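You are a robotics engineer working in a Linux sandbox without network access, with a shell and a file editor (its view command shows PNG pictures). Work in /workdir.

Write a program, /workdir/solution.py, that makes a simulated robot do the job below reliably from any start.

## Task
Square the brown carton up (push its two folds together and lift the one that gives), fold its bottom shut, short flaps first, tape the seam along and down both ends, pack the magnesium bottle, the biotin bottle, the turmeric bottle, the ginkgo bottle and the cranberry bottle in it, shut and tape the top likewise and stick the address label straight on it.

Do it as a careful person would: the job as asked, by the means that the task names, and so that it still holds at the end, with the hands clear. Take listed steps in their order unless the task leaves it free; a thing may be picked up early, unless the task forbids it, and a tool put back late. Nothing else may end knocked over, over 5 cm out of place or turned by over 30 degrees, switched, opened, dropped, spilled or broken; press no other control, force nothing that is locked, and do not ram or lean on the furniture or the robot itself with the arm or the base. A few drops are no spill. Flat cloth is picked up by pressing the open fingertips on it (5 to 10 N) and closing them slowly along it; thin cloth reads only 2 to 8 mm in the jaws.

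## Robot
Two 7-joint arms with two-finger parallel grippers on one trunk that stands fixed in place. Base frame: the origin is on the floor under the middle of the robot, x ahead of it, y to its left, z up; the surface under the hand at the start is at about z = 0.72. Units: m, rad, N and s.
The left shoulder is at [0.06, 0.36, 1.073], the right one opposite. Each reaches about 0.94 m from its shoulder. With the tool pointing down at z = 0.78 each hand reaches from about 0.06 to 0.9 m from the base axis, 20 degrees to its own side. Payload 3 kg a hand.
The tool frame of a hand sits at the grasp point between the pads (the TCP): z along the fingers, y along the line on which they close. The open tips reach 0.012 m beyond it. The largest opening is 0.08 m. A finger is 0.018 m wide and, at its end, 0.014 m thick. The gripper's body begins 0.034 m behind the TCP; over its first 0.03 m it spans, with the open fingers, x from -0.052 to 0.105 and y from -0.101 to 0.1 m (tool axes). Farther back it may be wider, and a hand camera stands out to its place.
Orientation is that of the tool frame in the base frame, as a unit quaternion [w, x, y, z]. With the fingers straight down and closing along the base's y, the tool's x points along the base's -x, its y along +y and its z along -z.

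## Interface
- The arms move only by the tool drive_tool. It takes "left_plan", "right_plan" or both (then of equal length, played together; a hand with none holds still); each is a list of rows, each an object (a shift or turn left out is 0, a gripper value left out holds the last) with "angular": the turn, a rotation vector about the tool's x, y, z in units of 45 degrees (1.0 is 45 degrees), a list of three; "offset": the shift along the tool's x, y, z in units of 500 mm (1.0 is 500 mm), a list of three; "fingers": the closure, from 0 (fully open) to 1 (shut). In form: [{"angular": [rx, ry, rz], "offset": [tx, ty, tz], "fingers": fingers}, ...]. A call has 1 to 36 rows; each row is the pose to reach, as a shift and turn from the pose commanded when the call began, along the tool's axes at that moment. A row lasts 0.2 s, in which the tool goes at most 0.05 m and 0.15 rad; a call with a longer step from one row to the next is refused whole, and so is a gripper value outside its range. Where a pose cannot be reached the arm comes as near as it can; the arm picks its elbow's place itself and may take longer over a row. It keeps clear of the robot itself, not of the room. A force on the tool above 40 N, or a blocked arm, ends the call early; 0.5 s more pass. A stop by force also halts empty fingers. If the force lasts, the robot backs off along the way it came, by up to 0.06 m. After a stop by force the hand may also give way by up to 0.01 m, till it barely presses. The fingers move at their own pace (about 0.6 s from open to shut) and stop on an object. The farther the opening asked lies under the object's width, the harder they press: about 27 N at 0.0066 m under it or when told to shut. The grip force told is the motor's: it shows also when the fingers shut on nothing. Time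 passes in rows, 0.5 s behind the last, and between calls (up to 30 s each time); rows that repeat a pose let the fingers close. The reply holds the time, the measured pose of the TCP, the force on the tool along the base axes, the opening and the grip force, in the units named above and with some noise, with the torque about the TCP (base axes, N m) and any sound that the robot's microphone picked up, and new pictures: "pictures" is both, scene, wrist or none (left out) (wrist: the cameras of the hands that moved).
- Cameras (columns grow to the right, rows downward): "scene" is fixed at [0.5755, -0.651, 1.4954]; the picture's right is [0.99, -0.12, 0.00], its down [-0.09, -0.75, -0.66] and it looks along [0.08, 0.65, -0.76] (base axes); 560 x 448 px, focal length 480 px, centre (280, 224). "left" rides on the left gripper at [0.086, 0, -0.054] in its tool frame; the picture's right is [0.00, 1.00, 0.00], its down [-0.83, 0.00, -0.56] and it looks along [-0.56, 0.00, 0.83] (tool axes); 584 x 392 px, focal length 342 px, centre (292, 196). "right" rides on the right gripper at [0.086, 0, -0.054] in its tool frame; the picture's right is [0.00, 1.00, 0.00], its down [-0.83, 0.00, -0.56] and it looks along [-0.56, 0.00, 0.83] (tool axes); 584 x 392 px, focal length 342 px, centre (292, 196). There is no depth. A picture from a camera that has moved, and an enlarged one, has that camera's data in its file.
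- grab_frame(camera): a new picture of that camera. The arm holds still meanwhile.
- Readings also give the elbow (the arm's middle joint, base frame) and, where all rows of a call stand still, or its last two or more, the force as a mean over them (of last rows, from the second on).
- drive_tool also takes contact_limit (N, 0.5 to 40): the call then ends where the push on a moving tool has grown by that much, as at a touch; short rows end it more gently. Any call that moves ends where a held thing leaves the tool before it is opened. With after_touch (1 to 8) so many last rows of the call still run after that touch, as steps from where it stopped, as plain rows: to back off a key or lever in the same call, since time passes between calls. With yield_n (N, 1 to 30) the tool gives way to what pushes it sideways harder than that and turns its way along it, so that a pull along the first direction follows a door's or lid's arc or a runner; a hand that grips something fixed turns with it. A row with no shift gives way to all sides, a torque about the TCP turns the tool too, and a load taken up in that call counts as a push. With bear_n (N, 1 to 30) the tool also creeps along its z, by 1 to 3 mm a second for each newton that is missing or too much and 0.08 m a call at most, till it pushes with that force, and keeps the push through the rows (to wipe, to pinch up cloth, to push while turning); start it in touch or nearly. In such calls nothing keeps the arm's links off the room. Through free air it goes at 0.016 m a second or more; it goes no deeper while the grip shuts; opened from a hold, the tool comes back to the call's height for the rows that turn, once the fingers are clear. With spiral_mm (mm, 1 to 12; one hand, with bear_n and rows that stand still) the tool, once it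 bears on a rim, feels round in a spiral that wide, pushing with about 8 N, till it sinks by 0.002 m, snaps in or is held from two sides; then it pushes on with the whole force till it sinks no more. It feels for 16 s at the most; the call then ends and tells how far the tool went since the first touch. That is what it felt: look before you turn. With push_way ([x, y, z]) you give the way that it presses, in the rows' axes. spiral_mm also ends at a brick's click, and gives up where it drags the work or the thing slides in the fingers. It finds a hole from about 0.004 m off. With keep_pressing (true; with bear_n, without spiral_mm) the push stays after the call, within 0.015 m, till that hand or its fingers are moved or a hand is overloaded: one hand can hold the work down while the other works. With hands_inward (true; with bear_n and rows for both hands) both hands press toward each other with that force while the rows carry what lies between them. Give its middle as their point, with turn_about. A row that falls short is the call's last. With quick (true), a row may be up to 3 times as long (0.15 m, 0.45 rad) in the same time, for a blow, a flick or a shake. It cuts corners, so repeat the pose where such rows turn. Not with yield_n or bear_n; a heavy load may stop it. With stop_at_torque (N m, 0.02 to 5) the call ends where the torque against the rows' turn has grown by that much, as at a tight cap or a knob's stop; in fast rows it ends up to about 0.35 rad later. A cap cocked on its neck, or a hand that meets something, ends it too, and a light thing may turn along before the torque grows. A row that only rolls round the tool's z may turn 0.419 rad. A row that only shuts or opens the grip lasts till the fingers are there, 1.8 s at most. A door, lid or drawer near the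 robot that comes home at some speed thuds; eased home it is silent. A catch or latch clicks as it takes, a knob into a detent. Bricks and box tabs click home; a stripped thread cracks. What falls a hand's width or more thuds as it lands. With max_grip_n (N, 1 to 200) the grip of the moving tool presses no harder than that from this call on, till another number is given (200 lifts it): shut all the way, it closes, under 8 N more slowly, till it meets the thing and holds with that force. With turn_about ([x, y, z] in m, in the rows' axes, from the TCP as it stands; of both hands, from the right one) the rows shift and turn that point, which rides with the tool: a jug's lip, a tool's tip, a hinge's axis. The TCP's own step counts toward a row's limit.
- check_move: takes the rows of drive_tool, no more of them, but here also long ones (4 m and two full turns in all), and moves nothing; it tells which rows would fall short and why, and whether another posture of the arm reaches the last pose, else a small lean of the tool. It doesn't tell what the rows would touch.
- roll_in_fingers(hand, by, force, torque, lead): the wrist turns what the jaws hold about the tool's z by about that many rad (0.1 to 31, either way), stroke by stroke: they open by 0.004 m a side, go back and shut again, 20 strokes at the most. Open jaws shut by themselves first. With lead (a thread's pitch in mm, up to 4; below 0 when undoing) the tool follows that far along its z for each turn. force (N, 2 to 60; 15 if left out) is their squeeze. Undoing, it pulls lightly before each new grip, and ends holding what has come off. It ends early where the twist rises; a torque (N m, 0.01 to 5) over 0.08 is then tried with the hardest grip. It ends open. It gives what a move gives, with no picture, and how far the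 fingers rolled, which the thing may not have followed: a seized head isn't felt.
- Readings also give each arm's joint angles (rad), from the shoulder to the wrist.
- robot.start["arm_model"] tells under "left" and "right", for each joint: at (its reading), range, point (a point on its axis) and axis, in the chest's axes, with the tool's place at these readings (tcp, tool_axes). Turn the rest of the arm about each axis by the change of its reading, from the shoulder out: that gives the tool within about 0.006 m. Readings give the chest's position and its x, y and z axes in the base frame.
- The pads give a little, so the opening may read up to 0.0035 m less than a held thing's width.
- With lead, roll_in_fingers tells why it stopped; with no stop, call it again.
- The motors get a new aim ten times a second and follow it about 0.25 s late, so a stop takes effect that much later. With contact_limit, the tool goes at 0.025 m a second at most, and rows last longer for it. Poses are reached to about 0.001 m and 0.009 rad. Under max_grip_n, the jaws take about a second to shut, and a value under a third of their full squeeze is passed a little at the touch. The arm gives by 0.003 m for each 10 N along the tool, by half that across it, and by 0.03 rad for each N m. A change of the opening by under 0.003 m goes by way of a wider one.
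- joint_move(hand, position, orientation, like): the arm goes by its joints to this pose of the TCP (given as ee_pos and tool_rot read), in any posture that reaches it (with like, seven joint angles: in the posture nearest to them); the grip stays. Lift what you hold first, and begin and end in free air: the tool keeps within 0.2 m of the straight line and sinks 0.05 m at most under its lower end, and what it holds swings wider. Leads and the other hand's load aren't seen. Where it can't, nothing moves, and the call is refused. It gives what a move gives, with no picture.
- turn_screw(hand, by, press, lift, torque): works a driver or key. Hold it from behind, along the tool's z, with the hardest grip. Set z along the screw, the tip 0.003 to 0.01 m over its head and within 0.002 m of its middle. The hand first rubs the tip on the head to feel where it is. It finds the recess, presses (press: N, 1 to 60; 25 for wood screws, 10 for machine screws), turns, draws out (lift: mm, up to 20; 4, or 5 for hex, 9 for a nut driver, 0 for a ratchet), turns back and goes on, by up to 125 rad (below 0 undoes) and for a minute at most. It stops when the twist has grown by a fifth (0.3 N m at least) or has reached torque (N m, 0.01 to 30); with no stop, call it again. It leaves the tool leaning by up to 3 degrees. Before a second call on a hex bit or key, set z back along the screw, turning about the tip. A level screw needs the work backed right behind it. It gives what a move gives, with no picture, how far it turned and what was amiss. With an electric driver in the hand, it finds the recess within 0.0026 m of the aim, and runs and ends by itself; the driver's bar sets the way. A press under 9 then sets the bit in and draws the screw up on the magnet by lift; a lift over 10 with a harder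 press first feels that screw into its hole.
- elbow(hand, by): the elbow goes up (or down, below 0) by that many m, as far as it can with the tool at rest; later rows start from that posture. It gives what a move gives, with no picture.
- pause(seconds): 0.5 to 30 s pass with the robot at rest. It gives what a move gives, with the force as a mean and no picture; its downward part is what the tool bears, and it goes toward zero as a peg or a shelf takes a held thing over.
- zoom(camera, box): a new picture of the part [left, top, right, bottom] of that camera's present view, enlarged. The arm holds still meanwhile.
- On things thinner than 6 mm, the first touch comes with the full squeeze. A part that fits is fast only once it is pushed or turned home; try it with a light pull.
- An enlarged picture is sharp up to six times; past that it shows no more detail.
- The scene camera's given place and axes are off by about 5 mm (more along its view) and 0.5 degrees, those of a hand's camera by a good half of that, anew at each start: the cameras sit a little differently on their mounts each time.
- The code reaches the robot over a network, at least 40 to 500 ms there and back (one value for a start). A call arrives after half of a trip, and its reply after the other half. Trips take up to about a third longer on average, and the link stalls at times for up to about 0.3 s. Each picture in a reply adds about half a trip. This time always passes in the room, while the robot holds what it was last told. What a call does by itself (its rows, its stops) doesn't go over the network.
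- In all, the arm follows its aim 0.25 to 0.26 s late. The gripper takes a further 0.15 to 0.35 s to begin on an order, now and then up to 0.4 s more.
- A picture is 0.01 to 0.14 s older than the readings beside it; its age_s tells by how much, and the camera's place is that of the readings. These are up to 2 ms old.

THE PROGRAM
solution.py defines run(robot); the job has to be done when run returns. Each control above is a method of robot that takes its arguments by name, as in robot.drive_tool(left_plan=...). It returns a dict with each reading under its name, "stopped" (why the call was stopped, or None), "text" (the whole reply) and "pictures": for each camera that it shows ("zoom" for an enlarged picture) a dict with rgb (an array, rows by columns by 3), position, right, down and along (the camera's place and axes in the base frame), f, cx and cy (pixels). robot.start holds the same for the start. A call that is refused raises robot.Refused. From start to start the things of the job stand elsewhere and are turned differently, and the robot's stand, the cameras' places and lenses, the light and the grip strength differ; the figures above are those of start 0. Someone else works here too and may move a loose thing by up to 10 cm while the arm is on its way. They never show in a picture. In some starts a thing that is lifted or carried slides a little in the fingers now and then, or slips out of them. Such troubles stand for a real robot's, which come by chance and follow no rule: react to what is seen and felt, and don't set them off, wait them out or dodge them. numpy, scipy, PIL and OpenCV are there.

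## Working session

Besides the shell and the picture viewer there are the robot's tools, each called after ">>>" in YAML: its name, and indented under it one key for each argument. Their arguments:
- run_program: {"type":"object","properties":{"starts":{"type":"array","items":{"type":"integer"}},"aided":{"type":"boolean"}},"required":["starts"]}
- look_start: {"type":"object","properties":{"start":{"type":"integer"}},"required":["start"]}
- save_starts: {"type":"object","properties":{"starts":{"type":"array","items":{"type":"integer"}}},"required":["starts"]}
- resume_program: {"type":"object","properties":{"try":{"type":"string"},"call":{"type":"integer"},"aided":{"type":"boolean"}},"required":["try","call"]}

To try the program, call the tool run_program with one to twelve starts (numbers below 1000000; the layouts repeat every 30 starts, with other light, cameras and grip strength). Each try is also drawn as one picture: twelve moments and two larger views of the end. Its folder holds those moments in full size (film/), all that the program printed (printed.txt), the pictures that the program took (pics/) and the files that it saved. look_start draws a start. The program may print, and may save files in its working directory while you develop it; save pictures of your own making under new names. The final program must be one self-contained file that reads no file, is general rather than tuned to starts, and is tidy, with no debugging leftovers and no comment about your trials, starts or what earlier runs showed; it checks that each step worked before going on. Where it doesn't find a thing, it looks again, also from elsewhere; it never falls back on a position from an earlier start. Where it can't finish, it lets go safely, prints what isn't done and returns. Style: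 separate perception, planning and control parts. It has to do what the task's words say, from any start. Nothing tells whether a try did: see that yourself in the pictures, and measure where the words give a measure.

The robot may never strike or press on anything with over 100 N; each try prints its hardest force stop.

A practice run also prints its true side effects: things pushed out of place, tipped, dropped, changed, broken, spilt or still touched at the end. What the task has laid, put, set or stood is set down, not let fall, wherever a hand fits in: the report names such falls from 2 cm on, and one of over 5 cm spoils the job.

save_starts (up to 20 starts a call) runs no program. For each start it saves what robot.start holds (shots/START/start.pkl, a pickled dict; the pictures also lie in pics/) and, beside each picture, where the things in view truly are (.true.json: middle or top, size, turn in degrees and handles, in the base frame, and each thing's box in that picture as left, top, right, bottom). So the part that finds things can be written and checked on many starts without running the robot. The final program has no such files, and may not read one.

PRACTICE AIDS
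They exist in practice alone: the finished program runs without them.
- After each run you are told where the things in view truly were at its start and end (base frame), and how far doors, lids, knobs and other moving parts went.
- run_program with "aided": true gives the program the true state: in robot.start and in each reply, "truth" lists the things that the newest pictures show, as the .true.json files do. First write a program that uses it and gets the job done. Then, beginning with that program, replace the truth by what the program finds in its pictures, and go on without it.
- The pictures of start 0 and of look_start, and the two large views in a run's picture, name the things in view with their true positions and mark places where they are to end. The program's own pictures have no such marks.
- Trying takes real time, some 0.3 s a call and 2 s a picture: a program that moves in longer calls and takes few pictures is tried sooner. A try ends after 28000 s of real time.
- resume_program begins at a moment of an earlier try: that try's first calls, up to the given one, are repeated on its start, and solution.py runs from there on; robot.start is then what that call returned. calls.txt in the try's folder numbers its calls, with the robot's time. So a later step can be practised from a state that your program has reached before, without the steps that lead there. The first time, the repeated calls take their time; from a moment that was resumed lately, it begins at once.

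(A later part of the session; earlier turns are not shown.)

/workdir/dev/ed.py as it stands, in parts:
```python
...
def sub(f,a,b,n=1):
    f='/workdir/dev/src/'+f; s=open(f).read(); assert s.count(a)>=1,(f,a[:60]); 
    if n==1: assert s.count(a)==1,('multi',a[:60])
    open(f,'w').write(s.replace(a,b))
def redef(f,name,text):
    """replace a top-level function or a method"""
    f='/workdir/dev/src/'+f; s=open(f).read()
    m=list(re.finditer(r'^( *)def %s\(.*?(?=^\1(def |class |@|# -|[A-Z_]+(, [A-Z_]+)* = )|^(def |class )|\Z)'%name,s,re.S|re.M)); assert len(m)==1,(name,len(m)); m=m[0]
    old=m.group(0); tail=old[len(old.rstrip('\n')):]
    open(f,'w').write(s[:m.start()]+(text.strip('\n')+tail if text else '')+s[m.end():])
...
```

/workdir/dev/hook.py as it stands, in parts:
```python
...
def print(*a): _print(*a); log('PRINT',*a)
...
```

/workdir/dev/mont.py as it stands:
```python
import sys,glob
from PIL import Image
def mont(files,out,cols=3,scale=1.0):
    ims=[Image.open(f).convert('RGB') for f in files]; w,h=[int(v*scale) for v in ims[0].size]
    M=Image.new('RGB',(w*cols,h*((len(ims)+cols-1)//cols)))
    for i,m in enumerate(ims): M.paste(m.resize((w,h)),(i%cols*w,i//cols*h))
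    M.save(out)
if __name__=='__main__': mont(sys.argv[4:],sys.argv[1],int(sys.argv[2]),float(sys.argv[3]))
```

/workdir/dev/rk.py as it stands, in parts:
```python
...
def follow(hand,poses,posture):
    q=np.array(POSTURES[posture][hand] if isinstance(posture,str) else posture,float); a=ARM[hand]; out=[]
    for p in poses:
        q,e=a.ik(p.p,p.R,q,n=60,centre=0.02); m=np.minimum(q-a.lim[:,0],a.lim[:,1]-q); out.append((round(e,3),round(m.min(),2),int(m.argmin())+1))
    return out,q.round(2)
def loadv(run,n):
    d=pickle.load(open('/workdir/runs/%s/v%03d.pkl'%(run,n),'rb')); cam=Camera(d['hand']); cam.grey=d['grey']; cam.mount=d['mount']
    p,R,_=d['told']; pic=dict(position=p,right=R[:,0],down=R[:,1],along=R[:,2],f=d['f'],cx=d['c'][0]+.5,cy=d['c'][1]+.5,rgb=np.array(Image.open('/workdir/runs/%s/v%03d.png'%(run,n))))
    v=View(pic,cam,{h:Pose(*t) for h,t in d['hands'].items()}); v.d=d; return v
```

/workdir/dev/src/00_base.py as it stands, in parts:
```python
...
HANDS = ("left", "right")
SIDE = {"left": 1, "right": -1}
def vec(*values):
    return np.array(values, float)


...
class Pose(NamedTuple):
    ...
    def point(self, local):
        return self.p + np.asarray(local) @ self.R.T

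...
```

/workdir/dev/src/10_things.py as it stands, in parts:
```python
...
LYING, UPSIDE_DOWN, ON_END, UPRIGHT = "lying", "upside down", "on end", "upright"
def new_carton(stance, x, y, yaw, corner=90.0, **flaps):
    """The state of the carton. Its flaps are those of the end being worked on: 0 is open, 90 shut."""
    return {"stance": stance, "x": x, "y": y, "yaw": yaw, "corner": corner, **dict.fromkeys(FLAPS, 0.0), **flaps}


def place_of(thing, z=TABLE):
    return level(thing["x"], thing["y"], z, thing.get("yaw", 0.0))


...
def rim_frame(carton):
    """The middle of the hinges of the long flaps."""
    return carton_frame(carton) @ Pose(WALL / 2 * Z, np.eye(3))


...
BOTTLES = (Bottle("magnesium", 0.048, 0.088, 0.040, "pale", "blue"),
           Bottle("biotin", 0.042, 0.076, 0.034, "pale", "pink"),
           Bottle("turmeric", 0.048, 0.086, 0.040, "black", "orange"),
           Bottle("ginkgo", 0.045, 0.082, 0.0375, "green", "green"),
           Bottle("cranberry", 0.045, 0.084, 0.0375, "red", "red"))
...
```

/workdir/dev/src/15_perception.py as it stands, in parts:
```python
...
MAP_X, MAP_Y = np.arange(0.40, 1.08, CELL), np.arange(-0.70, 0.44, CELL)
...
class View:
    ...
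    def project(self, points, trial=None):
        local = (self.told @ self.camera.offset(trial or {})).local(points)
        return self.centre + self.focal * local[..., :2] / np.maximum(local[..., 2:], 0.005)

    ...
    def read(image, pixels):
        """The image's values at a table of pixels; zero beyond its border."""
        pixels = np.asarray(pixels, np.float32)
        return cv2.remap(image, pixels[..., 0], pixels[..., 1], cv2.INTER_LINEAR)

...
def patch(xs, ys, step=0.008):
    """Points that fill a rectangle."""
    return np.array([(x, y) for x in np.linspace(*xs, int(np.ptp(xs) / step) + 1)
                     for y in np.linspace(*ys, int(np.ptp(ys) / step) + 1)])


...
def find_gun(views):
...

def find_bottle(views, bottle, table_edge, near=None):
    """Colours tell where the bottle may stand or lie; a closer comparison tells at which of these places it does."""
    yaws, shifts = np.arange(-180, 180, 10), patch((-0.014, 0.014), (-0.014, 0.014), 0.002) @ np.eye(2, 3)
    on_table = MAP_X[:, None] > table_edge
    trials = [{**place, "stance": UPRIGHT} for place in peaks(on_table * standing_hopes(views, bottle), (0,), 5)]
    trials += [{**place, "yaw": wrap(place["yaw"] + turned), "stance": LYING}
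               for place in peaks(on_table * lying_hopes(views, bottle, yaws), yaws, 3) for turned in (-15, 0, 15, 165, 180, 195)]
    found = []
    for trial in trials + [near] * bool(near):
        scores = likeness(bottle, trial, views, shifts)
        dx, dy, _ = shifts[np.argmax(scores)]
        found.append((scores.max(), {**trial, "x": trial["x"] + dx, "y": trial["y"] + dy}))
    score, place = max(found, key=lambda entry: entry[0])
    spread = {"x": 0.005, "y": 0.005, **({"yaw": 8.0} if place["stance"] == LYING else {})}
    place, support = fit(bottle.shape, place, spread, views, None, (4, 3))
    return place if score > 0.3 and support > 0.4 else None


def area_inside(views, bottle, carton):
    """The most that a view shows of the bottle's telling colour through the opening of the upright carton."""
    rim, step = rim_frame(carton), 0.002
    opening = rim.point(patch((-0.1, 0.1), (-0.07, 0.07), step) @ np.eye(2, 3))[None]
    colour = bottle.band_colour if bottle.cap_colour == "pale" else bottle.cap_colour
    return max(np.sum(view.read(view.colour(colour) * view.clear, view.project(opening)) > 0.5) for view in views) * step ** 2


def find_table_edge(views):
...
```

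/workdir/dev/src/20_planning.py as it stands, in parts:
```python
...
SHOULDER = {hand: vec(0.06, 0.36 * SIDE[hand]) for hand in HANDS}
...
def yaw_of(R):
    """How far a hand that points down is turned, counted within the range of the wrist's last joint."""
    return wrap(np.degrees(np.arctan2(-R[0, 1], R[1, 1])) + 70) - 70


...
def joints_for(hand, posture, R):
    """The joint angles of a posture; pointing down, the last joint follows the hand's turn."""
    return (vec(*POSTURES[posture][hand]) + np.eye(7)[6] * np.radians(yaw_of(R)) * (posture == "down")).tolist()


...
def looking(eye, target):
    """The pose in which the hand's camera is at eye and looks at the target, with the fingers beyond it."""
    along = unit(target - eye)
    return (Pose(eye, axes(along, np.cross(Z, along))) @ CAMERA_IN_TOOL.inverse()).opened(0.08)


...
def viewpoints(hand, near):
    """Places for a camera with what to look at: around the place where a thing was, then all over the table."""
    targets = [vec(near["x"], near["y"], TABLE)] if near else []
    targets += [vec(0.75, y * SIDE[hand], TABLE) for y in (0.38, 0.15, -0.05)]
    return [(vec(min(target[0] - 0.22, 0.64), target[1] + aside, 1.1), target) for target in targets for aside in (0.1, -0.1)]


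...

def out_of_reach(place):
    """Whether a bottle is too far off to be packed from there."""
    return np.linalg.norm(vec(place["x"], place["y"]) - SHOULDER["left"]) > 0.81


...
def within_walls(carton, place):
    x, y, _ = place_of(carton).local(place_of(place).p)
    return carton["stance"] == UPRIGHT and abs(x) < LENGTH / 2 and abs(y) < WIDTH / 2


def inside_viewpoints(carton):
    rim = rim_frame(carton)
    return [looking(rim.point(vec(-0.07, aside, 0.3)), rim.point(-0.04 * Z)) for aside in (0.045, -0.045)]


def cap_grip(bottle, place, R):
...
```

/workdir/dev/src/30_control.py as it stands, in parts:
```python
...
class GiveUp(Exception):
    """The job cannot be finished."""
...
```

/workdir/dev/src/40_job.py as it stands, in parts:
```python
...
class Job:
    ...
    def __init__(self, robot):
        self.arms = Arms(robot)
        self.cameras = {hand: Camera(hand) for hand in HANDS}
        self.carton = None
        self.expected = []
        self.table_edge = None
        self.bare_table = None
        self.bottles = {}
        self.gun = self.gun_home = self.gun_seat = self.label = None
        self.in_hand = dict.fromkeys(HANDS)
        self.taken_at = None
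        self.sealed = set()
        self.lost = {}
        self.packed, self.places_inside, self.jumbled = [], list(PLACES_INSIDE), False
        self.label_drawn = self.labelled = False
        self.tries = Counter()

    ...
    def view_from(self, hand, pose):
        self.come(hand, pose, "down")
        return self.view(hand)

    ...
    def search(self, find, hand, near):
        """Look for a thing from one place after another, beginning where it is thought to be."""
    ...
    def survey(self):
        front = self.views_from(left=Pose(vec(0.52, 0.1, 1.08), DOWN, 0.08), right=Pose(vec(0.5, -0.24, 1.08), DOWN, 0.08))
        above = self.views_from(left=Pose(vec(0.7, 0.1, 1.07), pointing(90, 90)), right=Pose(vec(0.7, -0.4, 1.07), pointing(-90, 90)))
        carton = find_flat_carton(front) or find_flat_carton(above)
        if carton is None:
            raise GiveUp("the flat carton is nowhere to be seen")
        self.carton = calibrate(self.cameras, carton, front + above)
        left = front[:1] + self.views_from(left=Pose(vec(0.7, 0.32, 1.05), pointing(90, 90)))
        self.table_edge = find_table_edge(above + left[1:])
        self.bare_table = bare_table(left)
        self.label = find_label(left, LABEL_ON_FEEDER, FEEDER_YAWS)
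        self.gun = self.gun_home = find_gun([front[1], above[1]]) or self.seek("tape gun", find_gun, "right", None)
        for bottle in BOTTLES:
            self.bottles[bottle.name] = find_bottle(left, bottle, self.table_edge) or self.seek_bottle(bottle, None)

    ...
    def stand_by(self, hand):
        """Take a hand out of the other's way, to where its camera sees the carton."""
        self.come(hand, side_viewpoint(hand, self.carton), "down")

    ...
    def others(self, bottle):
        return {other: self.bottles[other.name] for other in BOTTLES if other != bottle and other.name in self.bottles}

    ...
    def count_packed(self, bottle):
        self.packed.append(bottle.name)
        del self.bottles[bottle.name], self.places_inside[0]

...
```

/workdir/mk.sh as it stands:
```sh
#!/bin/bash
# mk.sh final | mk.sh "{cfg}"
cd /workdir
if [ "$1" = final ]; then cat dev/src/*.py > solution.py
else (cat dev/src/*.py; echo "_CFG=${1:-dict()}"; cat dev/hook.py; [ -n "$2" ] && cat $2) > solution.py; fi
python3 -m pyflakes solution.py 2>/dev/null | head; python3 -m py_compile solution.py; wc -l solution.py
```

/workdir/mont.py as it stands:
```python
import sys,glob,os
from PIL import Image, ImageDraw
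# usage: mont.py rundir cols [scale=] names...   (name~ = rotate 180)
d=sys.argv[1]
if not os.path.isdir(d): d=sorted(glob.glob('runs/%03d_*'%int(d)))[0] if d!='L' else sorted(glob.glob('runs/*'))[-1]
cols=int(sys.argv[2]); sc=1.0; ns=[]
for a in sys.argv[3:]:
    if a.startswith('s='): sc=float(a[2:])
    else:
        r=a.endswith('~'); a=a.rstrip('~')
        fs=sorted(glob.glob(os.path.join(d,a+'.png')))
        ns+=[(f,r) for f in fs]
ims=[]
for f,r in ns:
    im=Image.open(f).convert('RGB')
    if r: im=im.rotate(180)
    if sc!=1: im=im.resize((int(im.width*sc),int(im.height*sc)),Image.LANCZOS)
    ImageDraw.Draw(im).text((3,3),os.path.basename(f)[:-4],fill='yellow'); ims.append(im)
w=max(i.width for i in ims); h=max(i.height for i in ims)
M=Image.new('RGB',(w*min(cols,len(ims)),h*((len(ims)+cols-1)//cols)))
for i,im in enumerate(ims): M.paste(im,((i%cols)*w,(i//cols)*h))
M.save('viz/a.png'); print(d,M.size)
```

```bash
cd /workdir; sed -n 331,830p dev/src/40_job.py
```

```text
        spot = standing_spot(self.table_edge, self.bottles, UPSIDE_DOWN, False)
        self.carry_by_flap(new_carton(UPSIDE_DOWN, **spot, corner=self.carton["corner"]))

    def slide(self):
        """Turn and shift the standing carton by an upright flap."""
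        goal = {**self.carton, **self.spot()}
        if goal["left"] >= 38 and self.carton["yaw"] < -45:
            goal["yaw"] = -180.0
        self.stand_by("right")
        self.pinch(carton_frame(self.carton) @ flap_pinch(self.carton, goal), "across")
        self.carry_by_flap(goal)

    # ---------------------------------------------------------------------------------- the bottom

    def fold_bottom_in(self):
        """Fold the short flaps down, and a long one over them far enough to keep them there."""
        arms, deep = self.arms, self.carton["left"] > 20
        frame = rim_frame(self.carton) @ level(0, 0, 0, 90)
        ways = {hand: [within(frame, part) for part in pinch_fold(hand, deep)] for hand in HANDS}
        for hand in HANDS:
            self.come(hand, ways[hand][0][0].moved(0.06 * SIDE[hand] * Y), "from the side")
        self.expect(far=85.0, near=85.0, left=45.0 if deep else 28.0)
        for part, step in enumerate((0.02, 0.006, 0.04, 0.01)):
            arms.move(**{hand: ways[hand][part] for hand in HANDS}, step=step)
            if part == 1 and min(arms.force(hand)[2] for hand in HANDS) < 3:
                raise Trouble("a short flap is not under the finger")

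    def fold_bottom_shut(self):
        """Press the leaning long flap down, which pins the carton, and fold the other one over."""
        arms, rim = self.arms, rim_frame(self.carton)
        second, first = sorted(HANDS, key=self.carton.get)
        angles = {first: (20, 45, 62, 80, 97, 97, 97, 97, 95, 75, 55, 35, 15),
                  second: (-15, 0, 5, 5, 0, 30, 60, 80, 95, 75, 55, 35, 15)}
        ways = {hand: [rim @ long_flap_push(hand, angle) for angle in angles[hand]] for hand in HANDS}
        for hand in HANDS:
            self.come(hand, ways[hand][0].moved(vec(0, 0.05 * SIDE[hand], 0.03)), "from the side")
        arms.move(**{hand: way[0] for hand, way in ways.items()})
        self.expect(**{first: 52.0, second: 44.0})
        arms.move(**ways, step=0.006)
        arms.move(**{hand: arms.aim[hand].moved(vec(0, 0.03 * SIDE[hand], 0.06)) for hand in HANDS})

    def tip_over(self):
        """Take the carton between both hands and lay it on its end, the open top toward the robot."""
        arms, frame = self.arms, carton_frame(self.carton)
        goal = new_carton(ON_END, self.table_edge + 0.148, -0.18, 0.0, 180 - self.carton["corner"])
        for hand in HANDS:
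            self.come(hand, (frame @ side_squeeze(hand, 0.03)).moved(0.05 * Z), "against the sides")
        arms.move(**{hand: frame @ side_squeeze(hand, 0.015) for hand in HANDS})
        for clearance in np.arange(-0.003, -0.0125, -0.0015):
            arms.move(**{hand: frame @ side_squeeze(hand, clearance) for hand in HANDS}, step=0.004)
            if (arms.force("left") - arms.force("right")) @ frame.R[:, 1] / 2 > 8:
                break
        else:
            raise Trouble("the hands did not meet the carton")
        self.expected = [goal]
        frames = carry_frames(self.carton, carton_frame(goal) @ Pose(np.zeros(3), turn(Y, 180)), 0.01)
        arms.move(**{hand: [way @ side_squeeze(hand, clearance) for way in frames[:-1]] for hand in HANDS}, step=0.02)
        arms.move(**{hand: [frames[-1] @ side_squeeze(hand, c) for c in (clearance, 0.004, 0.025)] for hand in HANDS}, step=0.005)

    def stand_upright(self):
        frame = carton_frame(self.carton)
        self.stand_by("right")
        self.pinch(frame @ Pose(vec(0, SIDE_WALL, WALL / 2 + 0.064), pointing(0, 90), 0.04), "upright pinch")
        upright = new_carton(UPRIGHT, self.table_edge + 0.135, -0.146, 0.0, self.carton["corner"])
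        self.carry_by_flap(upright, {**upright, **standing_spot(self.table_edge, self.bottles, UPRIGHT, False)})

    # -------------------------------------------------------------------------------------- taping

    def take_gun(self):
        """Grip the handle with one finger against the roll, which braces the gun against twisting in the fingers."""
        arms = self.arms
        for _ in range(4):
            believed = self.gun
            grip = place_of(believed) @ GUN_GRIP
            place = find_gun([self.view_from("right", grip.moved(0.05 * grip.R[:, 0] + 0.21 * Z).opened(0.08))])
            self.gun = place or self.seek("tape gun", find_gun, "right", believed)
            if place and not astray(place, believed, 0.015, 6):
                break
        else:
            raise Trouble("the tape gun is not found from above")
        grip = place_of(self.gun) @ GUN_GRIP
        behind = grip.moved(0.013 * grip.R[:, 0])
        arms.move(right=[behind.moved(0.08 * Z).opened(0.05), behind.moved(0.025 * Z)])
        arms.settle(right=behind)
        arms.grip("right", 0.028)
        arms.shift("right", -0.018 * grip.R[:, 0], step=0.004)
        if abs(arms.grip("right", 0.0) - 0.022) > 0.004:
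            arms.grip("right", 0.05)
            raise Trouble("the fingers did not catch the tape gun's handle")
        self.in_hand["right"] = "gun"
        self.gun_seat = find_gun_seat(self.view("right"), arms.pose("right"))
        arms.shift("right", 0.04 * Z, step=0.02)

    def put_gun(self, place):
        arms, grip = self.arms, place_of(place) @ GUN_GRIP
        if arms.aim["right"].R[2, 2] > -0.9:
            arms.move(right=[Pose(vec(0.5, -0.4, 1.1), gun_pose(0, 0, 90).R), Pose(vec(0.6, -0.43, 1.0), DOWN), grip.moved(0.08 * Z)])
        arms.move(right=[grip.moved(0.04 * Z), grip.moved(0.012 * Z)])
        arms.move(right=grip.moved(-0.008 * Z), step=0.004, contact_limit=3)
        arms.grip("right", 0.04)
        self.in_hand["right"], self.gun = None, place
        arms.move(right=[arms.aim["right"].moved(0.008 * grip.R[:, 0] + up * Z) for up in (0.003, 0.1)])

    def fetch_gun(self):
        """Find the tape gun that has slipped from the fingers, and lay it back where it was taken."""
        arms, place = self.arms, self.gun
        self.stand_by("left")
        self.gun = self.seek("tape gun", find_gun, "right", self.lost["gun"])
        try:
            if astray(self.gun, place, 0.05, 20):
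                self.take_gun()
                here, there = arms.aim["right"], (place_of(place) @ GUN_GRIP).moved(0.04 * Z)
                arms.move(right=[here._replace(p=vec(here.p[0], there.p[1], here.p[2])), there._replace(R=half_turn(here.R, there.R))])
                self.put_gun(place)
            del self.lost["gun"]
        except Trouble:
            self.gun = place
            raise

    def seal(self):
        """Press the two leaning long flaps down and tape them."""
        rim = rim_frame(self.carton)
        self.come("right", Pose(vec(0.55, -0.42, HIGH - 0.04), DOWN), "down")
        self.come("left", rim @ seam_hold(-0.045, 0, 0.065), "down")
        self.arms.move(left=rim @ seam_hold(-0.045, 0, 0), step=0.006)
        self.arms.press("left", 20, 8)
        self.tape()

    def tape(self):
        """With the left hand holding the flaps shut, run the gun up the far end, along the seam and down the near end."""
        arms = self.arms
        end = "bottom" if self.carton["stance"] == UPSIDE_DOWN else "top"
        self.expect(**dict.fromkeys(FLAPS, 90.0))
        self.stand_by("right")
        self.glance("right")
        lid = lid_frame(self.carton)
        up, onto, along = tape_path()
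        self.take_gun()
        arms.heard("rip")
        roller = self.hang_gun(lid, up[0])
        trim = roller.meet_wall(up[0])
        roller.follow(up, trim)
        trim = roller.follow(onto, trim)
        if not arms.heard("rip"):
            raise Trouble("the tape did not catch")
        here = arms.aim["left"]
        arms.lean_on("left", [here.moved(0.04 * Z), here.moved(vec(-0.01, 0.1, 0.07)),
                              Pose(here.p + vec(-0.01, 0.14, 0.07), pointing(-120, 60)), lid @ side_hold(0.04), lid @ side_hold(0)], 20)
        roller.follow(along, trim)
        x, z = along[-1][:2]
        arms.move(right=[roller.pose(x - 0.038, z, 65), roller.pose(x - 0.068, 0, 60)], step=0.01)
        arms.move(right=roller.pose(x - 0.068, 0.1, 40))
        self.put_gun(self.gun_home if end == "top" else self.gun)
        arms.shift("left", vec(0, 0.05, 0.08))
        self.inspect_tape(end)

    def hang_gun(self, lid, start):
        """Bring the gun, hanging, before the far wall; allow for how it has shifted in the fingers on the way."""
        arms = self.arms
        arms.move(right=way_to_hang(lid, lid @ gun_pose(start.x + 0.032, start.z, 0)))
        seat = find_gun_seat(self.view("right"), arms.pose("right"))
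        change = {name: seat[name] - self.gun_seat[name] if seat and self.gun_seat else 0.0 for name in ("aside", "sink", "pivot")}
        if abs(change["pivot"]) > 25 or self.gun_seat and not seat:
            raise Trouble("the tape gun has turned in the fingers")
        roller = Roller(arms, lid, seat_shift(change))
        arms.move(right=[roller.pose(start.x + out, start.z, 0) for out in (0.028, 0.014)])
        return roller

    def inspect_tape(self, end):
        self.part_hands()
        poses = seam_viewpoints(self.carton)
        for hand in HANDS:
            self.come(hand, poses[hand], "looking back")
        views = [self.view(hand) for hand in HANDS]
        self.expect(**dict.fromkeys(FLAPS, 90.0))
        if not self.recognise(views, [self.carton]):
            raise Trouble("the carton cannot be made out")
        bare = bare_parts_of_seam(views, self.carton)
        if bare:
            print(f"The {end} has no tape " + " and ".join(bare))
        else:
            self.sealed.add(end)

    # ------------------------------------------------------------------------------------- packing

    def spread_flaps(self):
        """Bend the long top flaps outward till they stay level, out of the hand's way."""
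        arms, rim = self.arms, rim_frame(self.carton)
        first = {hand: -self.carton[hand] - 14 for hand in HANDS}
        ways = {hand: [rim @ long_flap_spread(hand, angle) for angle in (*np.linspace(first[hand], 168, 14), 148, 128, 108, 88, 70)]
                for hand in HANDS}
        for hand in HANDS:
            self.come(hand, ways[hand][0].moved(vec(0, 0.1 * SIDE[hand], 0.1)), "across")
        arms.move(**{hand: [way[0].moved(0.05 * Z), way[0]] for hand, way in ways.items()})
        self.expect(left=-92.0, right=-92.0)
        arms.move(**ways, step=0.007)

    def sight_bottle(self, bottle, R):
        """Bring the open hand over a standing bottle. Gives its grip, or None if the bottle is not as it was believed."""
        believed = self.bottles[bottle.name]
        view = self.view_from("left", cap_grip(bottle, believed, R).moved(0.1 * Z).opened(0.08))
        place = find_bottle([view], bottle, self.table_edge, believed)
        if place and place["stance"] == UPRIGHT and not astray(place, believed, 0.012, 1):
            self.bottles[bottle.name] = place
            return cap_grip(bottle, place, R)
        self.bottles[bottle.name] = self.seek_bottle(bottle, believed)
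        return None

    def close_on(self, grip, width):
        """Come gently along the fingers onto a part of a bottle that is so wide; tells whether they caught it."""
        arms = self.arms
        before = grip.moved(-0.035 * grip.R[:, 2]).opened(width + 0.02)
        self.come("left", before.at_height(max(before.p[2], CARRY_HEIGHT - 0.045)), "down")
        arms.move(left=before, step=0.03)
        if not arms.move(left=grip, step=0.005, contact_limit=6) and abs(arms.grip("left", 0.0) - width + 0.001) < 0.0032:
            return True
        arms.grip("left", before.gap + 0.004)
        arms.move(left=[before.opened(None), before.moved(0.08 * Z)])
        return False

    def take_bottle(self, bottle, grip, width):
        if not self.close_on(grip, width):
            raise Trouble(f"the fingers did not catch the {bottle.name} bottle")
        self.in_hand["left"], self.taken_at = bottle, grip

    def set_bottle_down(self, pose):
        arms = self.arms
        arms.move(left=pose.moved(-0.008 * Z), step=0.004, contact_limit=3)
        if arms.gap("left") < 0.012:
            raise Trouble("the bottle has slipped from the fingers")
        arms.grip("left", arms.gap("left") + 0.007)
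        self.in_hand["left"] = None

    def put_bottle(self, pose, height=CARRY_HEIGHT):
        """Carry the held bottle at this height to where the hand has this pose, and set it down."""
        arms = self.arms
        arms.move(left=[arms.aim["left"].at_height(height), pose.at_height(height), pose.moved(0.012 * Z)], step=0.035)
        self.set_bottle_down(pose)
        arms.move(left=arms.aim["left"].at_height(CARRY_HEIGHT))

    def others(self, bottle):
        return {other: self.bottles[other.name] for other in BOTTLES if other != bottle and other.name in self.bottles}

    def free_spot(self, bottle):
        return bottle_spot(self.others(bottle).values(), self.bare_table, self.table_edge, self.bottles[bottle.name])

    def roomiest_at(self, bottle, poses):
        """The best of these poses of the hand at a bottle, if any has room; a spread flap gives way to the hand."""
        firm = [solid for other, state in self.others(bottle).items() for solid in other.shape(state)]
        firm += carton_shape({**self.carton, "left": -160.0} if self.carton["left"] < -70 else self.carton)
        firm += feeder_shape(self.label) if self.label else []
        return roomiest(poses, cloud(firm), cloud(carton_shape(self.carton)))

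    def raising_grips(self, bottle, place):
        """Where to take a lying bottle and where to stand it, if there is room for both."""
        grips = [self.roomiest_at(bottle, poses) for poses in (lying_grips(bottle, place, True), raised_grips(bottle))]
        return grips if all(grips) else None

    def height_over_others(self, bottle):
        """How high the hand has to carry a lying bottle."""
        return 0.03 + max([TABLE + 0.008] + [other.shape(state)[0][:, 2].max() for other, state in self.others(bottle).items()])

    def move_bottle_aside(self, bottle):
        place, spot = self.bottles[bottle.name], self.free_spot(bottle)
        if place["stance"] == LYING:
            self.raise_bottle(bottle)
            return
        grip = self.sight_bottle(bottle, reaching(place))
        if grip:
            self.take_bottle(bottle, grip, bottle.cap_width)
            self.put_bottle(cap_grip(bottle, spot, grip.R))
            self.bottles[bottle.name] = {**spot, "stance": UPRIGHT}

    def raise_bottle(self, bottle):
        """Stand a fallen bottle up, or lay it where there is room for that. Which end is a pale cap may have to be felt."""
        arms = self.arms
        seen = self.bottles[bottle.name] = self.seek_bottle(bottle, self.bottles[bottle.name])
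        if seen["stance"] != LYING:
            return
        for place in (seen, end_for_end(bottle, seen)) if bottle.cap_colour == "pale" else (seen,):
            grips = self.raising_grips(bottle, place)
            if grips is None:
                self.shift_fallen_bottle(bottle)
                return
            grip, end = grips
            if self.close_on(grip, bottle.cap_width):
                self.in_hand["left"], self.taken_at = bottle, grip
                arms.move(left=raising_way(grip, end, self.height_over_others(bottle), arms.reply["left_joint angles"][6]), step=0.02)
                self.set_bottle_down(end)
                arms.grip("left", bottle.cap_width + 0.022)
                arms.move(left=[arms.aim["left"].moved(vec(0, 0.01, 0.04)), arms.aim["left"].moved(vec(0, 0.05, 0.2))])
                self.bottles[bottle.name] = {"x": end.p[0], "y": end.p[1], "yaw": 0.0, "stance": UPRIGHT}
                return

    def shift_fallen_bottle(self, bottle):
        place, spot = self.bottles[bottle.name], self.free_spot(bottle)
        grip = self.roomiest_at(bottle, lying_grips(bottle, place, False))
        if grip is None:
            raise Trouble(f"there is no room to take the {bottle.name} bottle")
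        self.take_bottle(bottle, grip, bottle.width)
        self.put_bottle(grip.moved(place_of(spot).p - place_of(place).p), self.height_over_others(bottle))
        self.bottles[bottle.name] = {**place, "x": spot["x"], "y": spot["y"]}

    def pack(self):
        """Pack the bottles in turn; a fallen one is stood up first, and waits if there is no room for that yet."""
        def blocked(bottle):
            place = self.bottles[bottle.name]
            return place["stance"] == LYING and self.raising_grips(bottle, place) is None

        self.stand_by("right")
        for _ in range(2 * len(BOTTLES)):
            bottle = min((bottle for bottle in BOTTLES if bottle.name in self.bottles), key=blocked, default=None)
            if bottle is None:
                return
            if self.bottles[bottle.name]["stance"] == LYING or out_of_reach(self.bottles[bottle.name]):
                self.move_bottle_aside(bottle)
            else:
                self.pack_bottle(bottle)

    def pack_bottle(self, bottle):
        arms = self.arms
        yaw, held = packing_hand(self.places_inside[0][0])
        grip = self.sight_bottle(bottle, turn(Z, packing_turn(self.bottles[bottle.name], yaw)) @ held)
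        if grip is None:
            return
        self.take_bottle(bottle, grip, bottle.cap_width)
        self.glance("right")
        for _ in range(len(self.places_inside)):
            pose, here = packing_pose(bottle, self.carton, *self.places_inside[0]), arms.aim["left"].at_height(CARRY_HEIGHT)
            if np.linalg.norm(rotation_between(here.R, pose.R)) > 1:
                turning = [Pose(vec(0.72, 0.13, CARRY_HEIGHT), R) for R in (half_turn(here.R, pose.R), pose.R)]
                arms.move(left=[here, *turning], swing=0.15)
            if self.is_free(pose):
                break
            self.places_inside.append(self.places_inside.pop(0))
        else:
            raise Trouble(f"there is no room in the carton for the {bottle.name} bottle")
        self.set_bottle_down(pose)
        self.count_packed(bottle)
        arms.move(left=[arms.aim["left"].at_height(CARRY_HEIGHT), arms.aim["left"]._replace(p=vec(0.66, 0.1, CARRY_HEIGHT))])

    def is_free(self, pose):
        """Lower the held bottle nearly to its place in the carton; by feel, if another has fallen in."""
        arms = self.arms
        way = [arms.aim["left"].at_height(CARRY_HEIGHT), pose.at_height(CARRY_HEIGHT)]
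        arms.move(left=way + [pose.moved((0.1 if self.jumbled else 0.012) * Z)], step=0.035)
        return not (self.jumbled and arms.move(left=pose.moved(0.008 * Z), step=0.005, contact_limit=4))

    def count_packed(self, bottle):
        self.packed.append(bottle.name)
        del self.bottles[bottle.name], self.places_inside[0]

    def find_slipped_bottle(self):
        """A bottle that fell into the carton is packed; one that fell on the table may have knocked others over."""
        bottle, near = next(iter(self.lost.items()))
        self.stand_by("right")
        views = [self.view_from("left", pose) for pose in inside_viewpoints(self.carton) if self.carton["stance"] == UPRIGHT]
        inside = bool(views) and area_inside(views, bottle, self.carton) > 0.0002
        if not inside:
            self.bottles[bottle.name] = self.seek_bottle(bottle, near)
        if inside or within_walls(self.carton, self.bottles[bottle.name]):
            self.count_packed(bottle)
            self.jumbled = True
        del self.lost[bottle]
        views = [self.view_from("left", looking(*pair)) for pair in viewpoints("left", {"x": 0.72, "y": 0.17})[:2]]
        for other, believed in self.others(bottle).items():
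            self.bottles[other.name] = find_bottle(views, other, self.table_edge, believed) or believed

    # ------------------------------------------------------------------------------------- the top

    def shut_top(self):
        """Fold the short flaps down and the long ones over them; one hand always presses, so the carton stays put."""
        arms, carton, rim = self.arms, self.carton, rim_frame(self.carton)

        def bring_over(hand, x, gap):
            way = [rim @ long_flap_lift(hand, angle, x, gap) for angle in np.linspace(carton[hand] - 12, 86, 20)]
            outside = way[0].moved(0.038 * SIDE[hand] * rim.R[:, 1])
            arms.move(**{hand: [arms.aim[hand].moved(vec(0, 0.03 * SIDE[hand], 0.04)), outside.moved(0.07 * Z), outside, way[0]]})
            arms.move(**{hand: way}, step=0.01)

        def fold_short(hand, end, gap, radius):
            way = [rim @ short_flap_push(hand, end, angle, gap, radius) for angle in np.linspace(-15, 92, 13)]
            arms.move(**{hand: [arms.aim[hand].at_height(way[0].p[2] + 0.05), way[0].moved(0.05 * Z), way[0]]})
            arms.move(**{hand: way}, step=0.008)
            arms.press(hand, 14)

        for hand in HANDS:
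            self.come(hand, rim @ Pose(vec(0, 0.17 * SIDE[hand], 0.12), from_side(hand, 40), 0.0), "from the side")
        self.expect(far=88.0, near=88.0, right=45.0, left=13.0)
        if min(carton["far"], carton["near"]) <= 55:
            hold = rim @ tip_at(vec(-0.02, 0.066, 0), from_side("left", 40), 0.04, -1)
            arms.lean_on("left", [hold.moved(0.05 * Z), hold], 14)
            fold_short("right", 1, 0.0, 0.05)
            fold_short("left", -1, 0.08, 0.066)
        bring_over("right", 0.085, 0.0)
        arms.press("right", 14)
        if carton["left"] < 0:
            bring_over("left", -0.03, 0.06)
            arms.move(left=[rim @ long_flap_lift("left", angle, -0.03, 0.06) for angle in (75, 55, 35, 15, -5)], step=0.015)
        way = [rim @ seam_sweep(angle) for angle in np.linspace(-10, 86, 11)]
        arms.move(left=[arms.aim["left"].moved(vec(-0.02, 0.03, 0.07)), Pose(way[0].p + vec(-0.02, 0.04, 0.09), pointing(-120, 60)),
                        way[0].moved(0.06 * Z), way[0]])
        arms.move(left=way, step=0.01)
        arms.press("left", 20)
        arms.move(right=[arms.aim["right"].moved(vec(0, -0.04, 0.05)), arms.aim["right"]._replace(p=vec(0.64, -0.38, HIGH - 0.04))])
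        self.expected = []
        self.tape()

    def label_on_lid(self):
        """Look at the carton from the right, and find the label on its lid."""
        self.stand_by("right")
        views = [self.view("right")]
        if not self.recognise(views, [self.carton]):
            raise Trouble("the carton cannot be made out")
        return find_label(views, lid_frame(self.carton).p[2], self.carton["yaw"] + np.arange(-88, 90, 4), self.carton)

    def stick_label(self):
        label = self.label_on_lid()
        if label is None:
            self.take_label()
            self.lay_label()
            self.stand_by("left")
            label = self.label_on_lid()
            if label is None:
                raise Trouble("the label is not on the lid")
        self.press_label(label)
        label = self.label_on_lid()
        if label is None:
            raise Trouble("the label has not stayed on the lid")
        if abs(wrap(label["yaw"] - self.carton["yaw"], 90)) > 8:
            raise GiveUp("the label sticks askew")
        self.labelled = True

    def take_label(self):
        """Pinch the label's free end and draw it off the feeder; once drawn, it clings to a finger till it is pinned."""
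        arms = self.arms
        label = self.search(lambda views: find_label(views, LABEL_ON_FEEDER, FEEDER_YAWS, self.label), "left", self.label)
        if label is None:
            if self.label_drawn:
                return
            raise GiveUp("the label is nowhere to be seen")
        self.label, self.label_drawn = label, True
        pinch, feeder = label_pinch(self.label), place_of(self.label)
        self.come("left", pinch.moved(-0.07 * pinch.R[:, 2]), "forward")
        arms.move(left=pinch, step=0.02)
        arms.grip("left", 0.0)
        arms.move(left=[pinch.opened(None).moved(feeder.R @ vec(-back, 0, up))
                        for back, up in ((0.02, 0.005), (0.06, 0.015), (0.11, 0.03), (0.14, 0.08))], step=0.01)
        arms.move(left=arms.aim["left"].at_height(0.99), step=0.03)

    def lay_label(self):
        """Lay the label on the lid, and pin it with the right fingertips while the left ones come away from its glue."""
        arms = self.arms
        self.glance("right")
        lid = lid_frame(self.carton)
        way, pin = within(lid, [label_lay(*angles) for angles in LABEL_LAY]), lid @ LABEL_PIN
        self.come("left", way[0].at_height(0.99).opened(0.0), "forward")
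        arms.move(left=way[0].moved(0.03 * Z))
        self.come("right", pin.moved(vec(0.04, -0.22, 0.15)), "down")
        arms.move(left=way, step=0.01)
        arms.lean_on("right", [pin.moved(vec(0.04, 0, 0.06)), pin], 10)
        arms.grip("left", 0.012)
        arms.shift("left", lid.R @ vec(-0.05, 0, 0.005), step=0.005)
        arms.shift("right", vec(0.03, -0.1, 0.15))
        arms.shift("left", lid.R @ vec(-0.03, 0, 0.15))

    def press_label(self, label):
        """Dab the label down all over with the right fingertips."""
        arms = self.arms
        dabs = [place_of(label, label["z"]) @ tip_at(vec(x, y, 0), DOWN, 0.0) for x in (0, 0.038, -0.038) for y in (-0.018, 0.018)]
        self.stand_by("left")
        self.come("right", dabs[0].moved(0.02 * Z), "down")
        for dab in dabs:
            arms.move(right=[arms.aim["right"].at_height(dab.p[2] + 0.012), dab.moved(0.012 * Z)], step=0.02)
            if not arms.move(right=dab.moved(-0.006 * Z), step=0.003, contact_limit=3):
                raise Trouble("the fingers did not meet the lid")
            arms.move(right=[arms.aim["right"]] * 5, bear_n=8)
        arms.shift("right", 0.1 * Z)

    def undone(self):
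        """The parts of the job that are not known to be done."""
        parts = [("squaring the carton", self.carton is not None and self.carton["stance"] != LYING),
                 ("shutting and taping the bottom", "bottom" in self.sealed),
                 *((f"packing the {bottle.name} bottle", bottle.name in self.packed) for bottle in BOTTLES),
                 ("shutting and taping the top", "top" in self.sealed), ("sticking the label on", self.labelled)]
        return [name for name, done in parts if not done]


def run(robot):
    job = Job(robot)
    try:
        job.run()
    except (GiveUp, Trouble) as reason:
        print("Giving up:", reason)
        job.back_off()
    undone = job.undone()
    print("Not done: " + "; ".join(undone) if undone else "The carton is packed, taped and labelled.")
```

```bash
cd /workdir; cat dev/rk.py; cat dev/ed.py; cat lg.sh tr.sh; ls runs | tail -8; ls runs/078*/ | head -80 | tr '\n' ' '
```

```text
# offline reach with the new sources
import pickle,glob
_g={}
exec(open('/workdir/dev/off.py').read(),_g)
exec(open('/workdir/dev/pt.py').read())
_st,ARM=_g['arms'](18)
def opts(hand,poses,n=12):
    if isinstance(poses,Pose): poses=[poses]
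    _g['options'](ARM[hand],[(p.p,p.R) for p in poses],n)
def follow(hand,poses,posture):
    q=np.array(POSTURES[posture][hand] if isinstance(posture,str) else posture,float); a=ARM[hand]; out=[]
    for p in poses:
        q,e=a.ik(p.p,p.R,q,n=60,centre=0.02); m=np.minimum(q-a.lim[:,0],a.lim[:,1]-q); out.append((round(e,3),round(m.min(),2),int(m.argmin())+1))
    return out,q.round(2)
def loadv(run,n):
    d=pickle.load(open('/workdir/runs/%s/v%03d.pkl'%(run,n),'rb')); cam=Camera(d['hand']); cam.grey=d['grey']; cam.mount=d['mount']
    p,R,_=d['told']; pic=dict(position=p,right=R[:,0],down=R[:,1],along=R[:,2],f=d['f'],cx=d['c'][0]+.5,cy=d['c'][1]+.5,rgb=np.array(Image.open('/workdir/runs/%s/v%03d.png'%(run,n))))
    v=View(pic,cam,{h:Pose(*t) for h,t in d['hands'].items()}); v.d=d; return v
import re
def sub(f,a,b,n=1):
    f='/workdir/dev/src/'+f; s=open(f).read(); assert s.count(a)>=1,(f,a[:60]); 
    if n==1: assert s.count(a)==1,('multi',a[:60])
    open(f,'w').write(s.replace(a,b))
def redef(f,name,text):
    """replace a top-level function or a method"""
    f='/workdir/dev/src/'+f; s=open(f).read()
    m=list(re.finditer(r'^( *)def %s\(.*?(?=^\1(def |class |@|# -|[A-Z_]+(, [A-Z_]+)* = )|^(def |class )|\Z)'%name,s,re.S|re.M)); assert len(m)==1,(name,len(m)); m=m[0]
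    old=m.group(0); tail=old[len(old.rstrip('\n')):]
    open(f,'w').write(s[:m.start()]+(text.strip('\n')+tail if text else '')+s[m.end():])
B,T,P,L,C,J='00_base.py','10_things.py','15_perception.py','20_planning.py','30_control.py','40_job.py'
#!/bin/bash
# compact log: lg.sh rundir
grep -v -e "^  find_bottle 8" -e "^  find_label 8" -e "^  find_gun 8" /workdir/runs/$1/log.txt | sed -e 's/ bbf=.*//; s/ bw=.*//; s/ btf=.*//; s/ wall [0-9]*//; s/upside down/UD/; s/right=/r/; s/far=/f/; s/left=/l/; s/near=/n/; s/corner=/c/; s/ bottle//' | cut -c1-${2:-170}
#!/bin/bash
awk -v a=$2 -v b=$3 '$1>=a && $1<=b' /workdir/runs/$1/trace.txt | sed 's/ q\[[^]]*\]//g; s/drive //; s/roll_along:[0-9]*/ra/; s/heard: //; s/stopped in row/STOP/; s/(\(left\|right\) hand): //; s/  */ /g; s/\[ /[/g; s/ \]/]/g' | cut -c1-${4:-110}
076_start66
076_start67
076_start68
076_start69
076_start70
076_start71
077_start65
078_start65
calls.txt film film.png log.txt pics printed.txt solution.py state535.pkl state596.pkl trace.txt v534.pkl v534.png v535.pkl v535.png v537.pkl v537.png v539.pkl v539.png v541.pkl v541.png v549.pkl v549.png v551.pkl v551.png v566.pkl v566.png v592.pkl v592.png v595.pkl v595.png v596.pkl v596.png 
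```

```bash
cd /workdir; cat > /tmp/t1.py <<'E'
exec(open('/workdir/dev/rk.py').read())
c=new_carton(UPRIGHT,0.628,-0.122,0.0)
rim=rim_frame(c)
for hand in HANDS:
  for back,aside,h in ((-0.07,0.045,0.3),(-0.07,0.05,0.25),(-0.09,0.05,0.24),(-0.08,0.03,0.22)):
    p=looking(rim.point(vec(back,aside*SIDE[hand],h)),rim.point(-0.04*Z))
    print(hand,back,aside,h,p.p.round(3),round(yaw_of(p.R)),follow(hand,[p],joints_for(hand,'down',p.R)))
E
python3 /tmp/t1.py
```

```text
left -0.07 0.045 0.3 [ 0.61  -0.111  1.052] -33 ([(np.float64(0.022), np.float64(0.51), 4)], array([ 0.65,  0.96,  0.12,  0.61, -0.05,  1.91,  0.16]))
left -0.07 0.05 0.25 [ 0.612 -0.11   1.005] -36 ([(np.float64(0.0), np.float64(0.38), 4)], array([ 0.65,  1.09,  0.15,  0.49, -0.1 ,  1.87,  0.11]))
left -0.09 0.05 0.24 [ 0.6   -0.106  1.   ] -29 ([(np.float64(0.0), np.float64(0.92), 4)], array([ 0.57,  0.81,  0.23,  1.02, -0.11,  1.56,  0.25]))
left -0.08 0.03 0.22 [ 0.612 -0.116  0.977] -21 ([(np.float64(0.0), np.float64(0.72), 4)], array([ 0.58,  0.95,  0.22,  0.82, -0.08,  1.64,  0.38]))
right -0.07 0.045 0.3 [ 0.61  -0.133  1.052] 33 ([(np.float64(0.0), np.float64(1.33), 2)], array([ 0.19,  0.39,  0.27,  1.55, -0.14,  1.57, -0.09]))
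right -0.07 0.05 0.25 [ 0.612 -0.134  1.005] 36 ([(np.float64(0.0), np.float64(1.33), 2)], array([ 0.17,  0.4 ,  0.28,  1.67, -0.16,  1.39, -0.12]))
right -0.09 0.05 0.24 [ 0.6   -0.138  1.   ] 29 ([(np.float64(0.0), np.float64(1.24), 4)], array([ 0.17,  0.32,  0.25,  1.8 , -0.1 ,  1.27, -0.04]))
right -0.08 0.03 0.22 [ 0.612 -0.128  0.977] 21 ([(np.float64(0.0), np.float64(1.32), 2)], array([ 0.21,  0.41,  0.21,  1.72, -0.07,  1.3 ,  0.09]))
```

```bash
cd /workdir; cat > /tmp/e1.py <<'E'
exec(open('/workdir/dev/ed.py').read())
redef(L,'inside_viewpoints','''
def inside_viewpoints(carton):
    rim = rim_frame(carton)
    return [looking(rim.point(vec(-0.07, aside, 0.27)), rim.point(-0.04 * Z)) for aside in (-0.045, 0.035)]
''')
redef(P,'area_inside','''
def area_inside(views, bottle, carton):
    """The most that a view shows of one of the bottle's colours through the opening of the upright carton."""
    rim, step = rim_frame(carton), 0.002
    opening = rim.point(patch((-0.1, 0.1), (-0.07, 0.07), step) @ np.eye(2, 3))[None]
    return step ** 2 * max(np.sum(view.read(view.colour(colour) * view.clear, view.project(opening)) > 0.5)
                           for view in views for colour in (bottle.band_colour, bottle.cap_colour))
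''')
redef(J,'find_slipped_bottle','''
    def find_slipped_bottle(self):
        """A bottle that fell into the carton is packed; one that fell on the table may have knocked others over."""
        bottle, near = next(iter(self.lost.items()))
        self.stand_by("right")
        place = self.search(lambda views: find_bottle(views, bottle, self.table_edge), "left", near)
        if place and not within_walls(self.carton, place):
            self.bottles[bottle.name] = place
        elif place or self.shows_inside(bottle):
            self.count_packed(bottle)
            self.jumbled = True
        else:
            raise GiveUp(f"the {bottle.name} bottle is nowhere to be seen")
        del self.lost[bottle]
        views = [self.view_from("left", looking(*pair)) for pair in viewpoints("left", {"x": 0.72, "y": 0.17})[:2]]
        for other, believed in self.others(bottle).items():
            self.bottles[other.name] = find_bottle(views, other, self.table_edge, believed) or believed

    def shows_inside(self, bottle):
        if self.carton["stance"] != UPRIGHT:
            return False
        self.stand_by("left")
        views = [self.view_from("right", pose) for pose in inside_viewpoints(self.carton)]
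        self.stand_by("right")
        return area_inside(views, bottle, self.carton) > 0.0002
''')
E
python3 /tmp/e1.py
cat > /tmp/t2.py <<'E'
exec(open('/workdir/dev/rk.py').read())
import os
for run in ('078_start65','077_start65'):
  ns=sorted(int(f[1:4]) for f in os.listdir('/workdir/runs/'+run) if f.startswith('v') and f.endswith('pkl'))
  vs=[(n,loadv(run,n)) for n in ns]
  vs=[(n,v) for n,v in vs if v.d['hand']=='left']
  print(run,[n for n,v in vs])
  for (n,a),(m,b) in zip(vs,vs[1:]):
    if run[2]=='7' and n<440: continue
    r={bt.name[:3]:find_bottle([a,b],bt,0.545) for bt in BOTTLES}
    print(n,m,{k:(round(v['x'],2),round(v['y'],2),v['stance']) for k,v in r.items() if v})
E
time python3 /tmp/t2.py; ./mk.sh "dict(maxtries=5,maxtrouble=6,bottle=(.45,(3,15),2),gun=(.5,(6,30),1))"
```

```text
078_start65 [534, 539, 541, 595]
534 539 {'mag': (np.float64(0.91), np.float64(0.27), 'upright'), 'tur': (np.float64(0.8), np.float64(-0.46), 'lying'), 'cra': (np.float64(0.69), np.float64(-0.44), 'lying')}
539 541 {}
541 595 {'tur': (np.float64(0.84), np.float64(-0.42), 'lying'), 'cra': (np.float64(0.7), np.float64(-0.44), 'lying')}
077_start65 [326, 330, 344, 356, 370, 381, 385, 387, 389, 391, 403, 417, 523, 530, 535, 537, 556, 561, 563, 565, 567, 569, 588]
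523 530 {'tur': (np.float64(0.81), np.float64(-0.46), 'lying'), 'cra': (np.float64(0.7), np.float64(-0.43), 'lying')}
530 535 {'mag': (np.float64(0.91), np.float64(0.27), 'upright'), 'tur': (np.float64(0.8), np.float64(-0.46), 'lying'), 'cra': (np.float64(0.7), np.float64(-0.43), 'lying')}
535 537 {}
537 556 {'mag': (np.float64(0.89), np.float64(0.2), 'lying'), 'tur': (np.float64(0.79), np.float64(-0.46), 'lying'), 'cra': (np.float64(0.82), np.float64(-0.42), 'lying')}
556 561 {'bio': (np.float64(1.01), np.float64(-0.11), 'lying'), 'tur': (np.float64(0.79), np.float64(-0.46), 'lying'), 'cra': (np.float64(0.82), np.float64(-0.42), 'lying')}
561 563 {}
563 565 {'bio': (np.float64(0.99), np.float64(-0.14), 'lying')}
565 567 {}
567 569 {}
569 588 {'bio': (np.float64(1.07), np.float64(0.42), 'lying'), 'tur': (np.float64(0.76), np.float64(-0.67), 'lying')}
2256 solution.py
real	0m23.485s
user	0m24.351s
sys	0m0.402s
```

```bash
cd /workdir; python3 dev/mont.py /tmp/m.png 2 1 runs/077_start65/v535.png runs/077_start65/v537.png; python3 - <<'E'
exec(open('/workdir/dev/rk.py').read())
v=loadv('077_start65',535)
for n,t in v.d['truth'].items(): print(n,np.round(t['centre'],3),t.get('size'))
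print(v.project(vec(0.91,0.27,0.76)),v.project(vec(0.89,0.2,0.74)))
E
```

```text
[322.717 204.001] [266.662 197.815]
```

View /tmp/m.png

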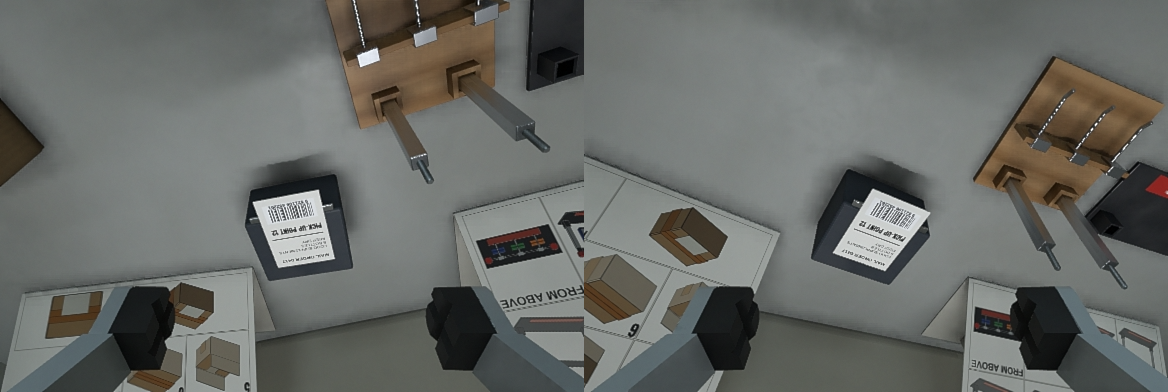

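```bash
cd /workdir; cat > /tmp/e1.py <<'E'
exec(open('/workdir/dev/ed.py').read())
sub(P,'''def find_bottle(views, bottle, table_edge, near=None):
    """Colours tell where the bottle may stand or lie; a closer comparison tells at which of these places it does."""''','''def find_bottle(views, bottle, on_table, near=None):
    """Colours tell where on this part of the map the bottle may stand or lie; a closer comparison tells where it does."""''')
sub(P,'''    on_table = MAP_X[:, None] > table_edge
''','')
sub(L,'''def out_of_reach(place):''','''def open_table(table_edge, label):
    """The part of the map where bottles are sought: the table within the left arm's stretch, but for the label's feeder."""
    places = np.dstack([*np.meshgrid(MAP_X, MAP_Y, indexing="ij"), np.zeros((len(MAP_X), len(MAP_Y)))])
    within_reach = (places[..., 0] > table_edge) & (np.linalg.norm(places[..., :2] - SHOULDER["left"], axis=2) < 0.92)
    if label is None:
        return within_reach
    local = place_of(label).local(places)
    return within_reach & ((local[..., 0] < -0.045) | (np.abs(local[..., 1]) > 0.065))


def out_of_reach(place):''')
sub(J,'bottle, self.table_edge) or self.seek','bottle, self.open_table) or self.seek')
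sub(J,'find_bottle(views, bottle, self.table_edge)','find_bottle(views, bottle, self.open_table)',0)
sub(J,'find_bottle([view], bottle, self.table_edge, believed)','find_bottle([view], bottle, self.open_table, believed)')
sub(J,'find_bottle(views, other, self.table_edge, believed)','find_bottle(views, other, self.open_table, believed)')
sub(J,'''        self.table_edge = None
        self.bare_table = None
''','''        self.table_edge = self.open_table = self.bare_table = None
''')
sub(J,'''        self.gun = self.gun_home = find_gun(''','''        self.open_table = open_table(self.table_edge, self.label)
        self.gun = self.gun_home = find_gun(''')
E
python3 /tmp/e1.py; cat dev/pt.py | head -20; sed -i 's/find_bottle(\[a,b\],bt,0.545)/find_bottle([a,b],bt,OT)/; s/^import os/import os; OT=open_table(0.545,pickle.load(open("\/workdir\/runs\/078_start65\/state535.pkl","rb"))["label"])/' /tmp/t2.py; python3 /tmp/t2.py; ./mk.sh "dict(maxtries=5,maxtrouble=6,bottle=(.45,(3,15),2),gun=(.5,(6,30),1))"
```

```text
import pickle,glob,time,sys
for f in sorted(glob.glob('/workdir/dev/src/[012]*.py')): exec(open(f).read())
from PIL import Image
np.set_printoptions(precision=3,suppress=True,linewidth=170)
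def loadviews(n):
    d=pickle.load(open('/workdir/runs/055_start%d/views.pkl'%n,'rb')); cams={h:Camera(h) for h in HANDS}; V={}; T={}
    for k,(pic,truth,poses,gaps) in d.items():
        V[k]=View(pic,cams['left' if k[0]=='l' else 'right'],{h:Pose(*poses[h],gaps[h]) for h in HANDS})
        for t in truth: T[t['name']]=t
    return cams,V,T
def overlay(view,shapes,zoom=1):
    im=np.clip(view.rgb*(1.0*150/np.exp(view.camera.grey[1]))*(0.6+0.4*view.clear[...,None]),0,255).astype(np.uint8)
    im=cv2.resize(im,None,fx=zoom,fy=zoom,interpolation=cv2.INTER_CUBIC)
    for s in shapes:
        w,nm=view.outline(s)
        if len(w):
            for u,v in (view.project(w@np.vstack(s))+0.5)*zoom-0.5: im[int(round(v)),int(round(u))]=(0,255,255)
    return im
def sheet(ims,cols,name='/workdir/viz/a.png'):
    h=max(i.shape[0] for i in ims); w=max(i.shape[1] for i in ims); M=np.zeros((h*((len(ims)+cols-1)//cols),w*cols,3),np.uint8)
078_start65 [534, 539, 541, 595]
534 539 {}
539 541 {}
541 595 {}
077_start65 [326, 330, 344, 356, 370, 381, 385, 387, 389, 391, 403, 417, 523, 530, 535, 537, 556, 561, 563, 565, 567, 569, 588]
523 530 {}
530 535 {}
535 537 {}
537 556 {}
556 561 {}
561 563 {}
563 565 {}
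565 567 {}
567 569 {'bio': (np.float64(0.86), np.float64(-0.11), 'lying')}
569 588 {}
2265 solution.py
```

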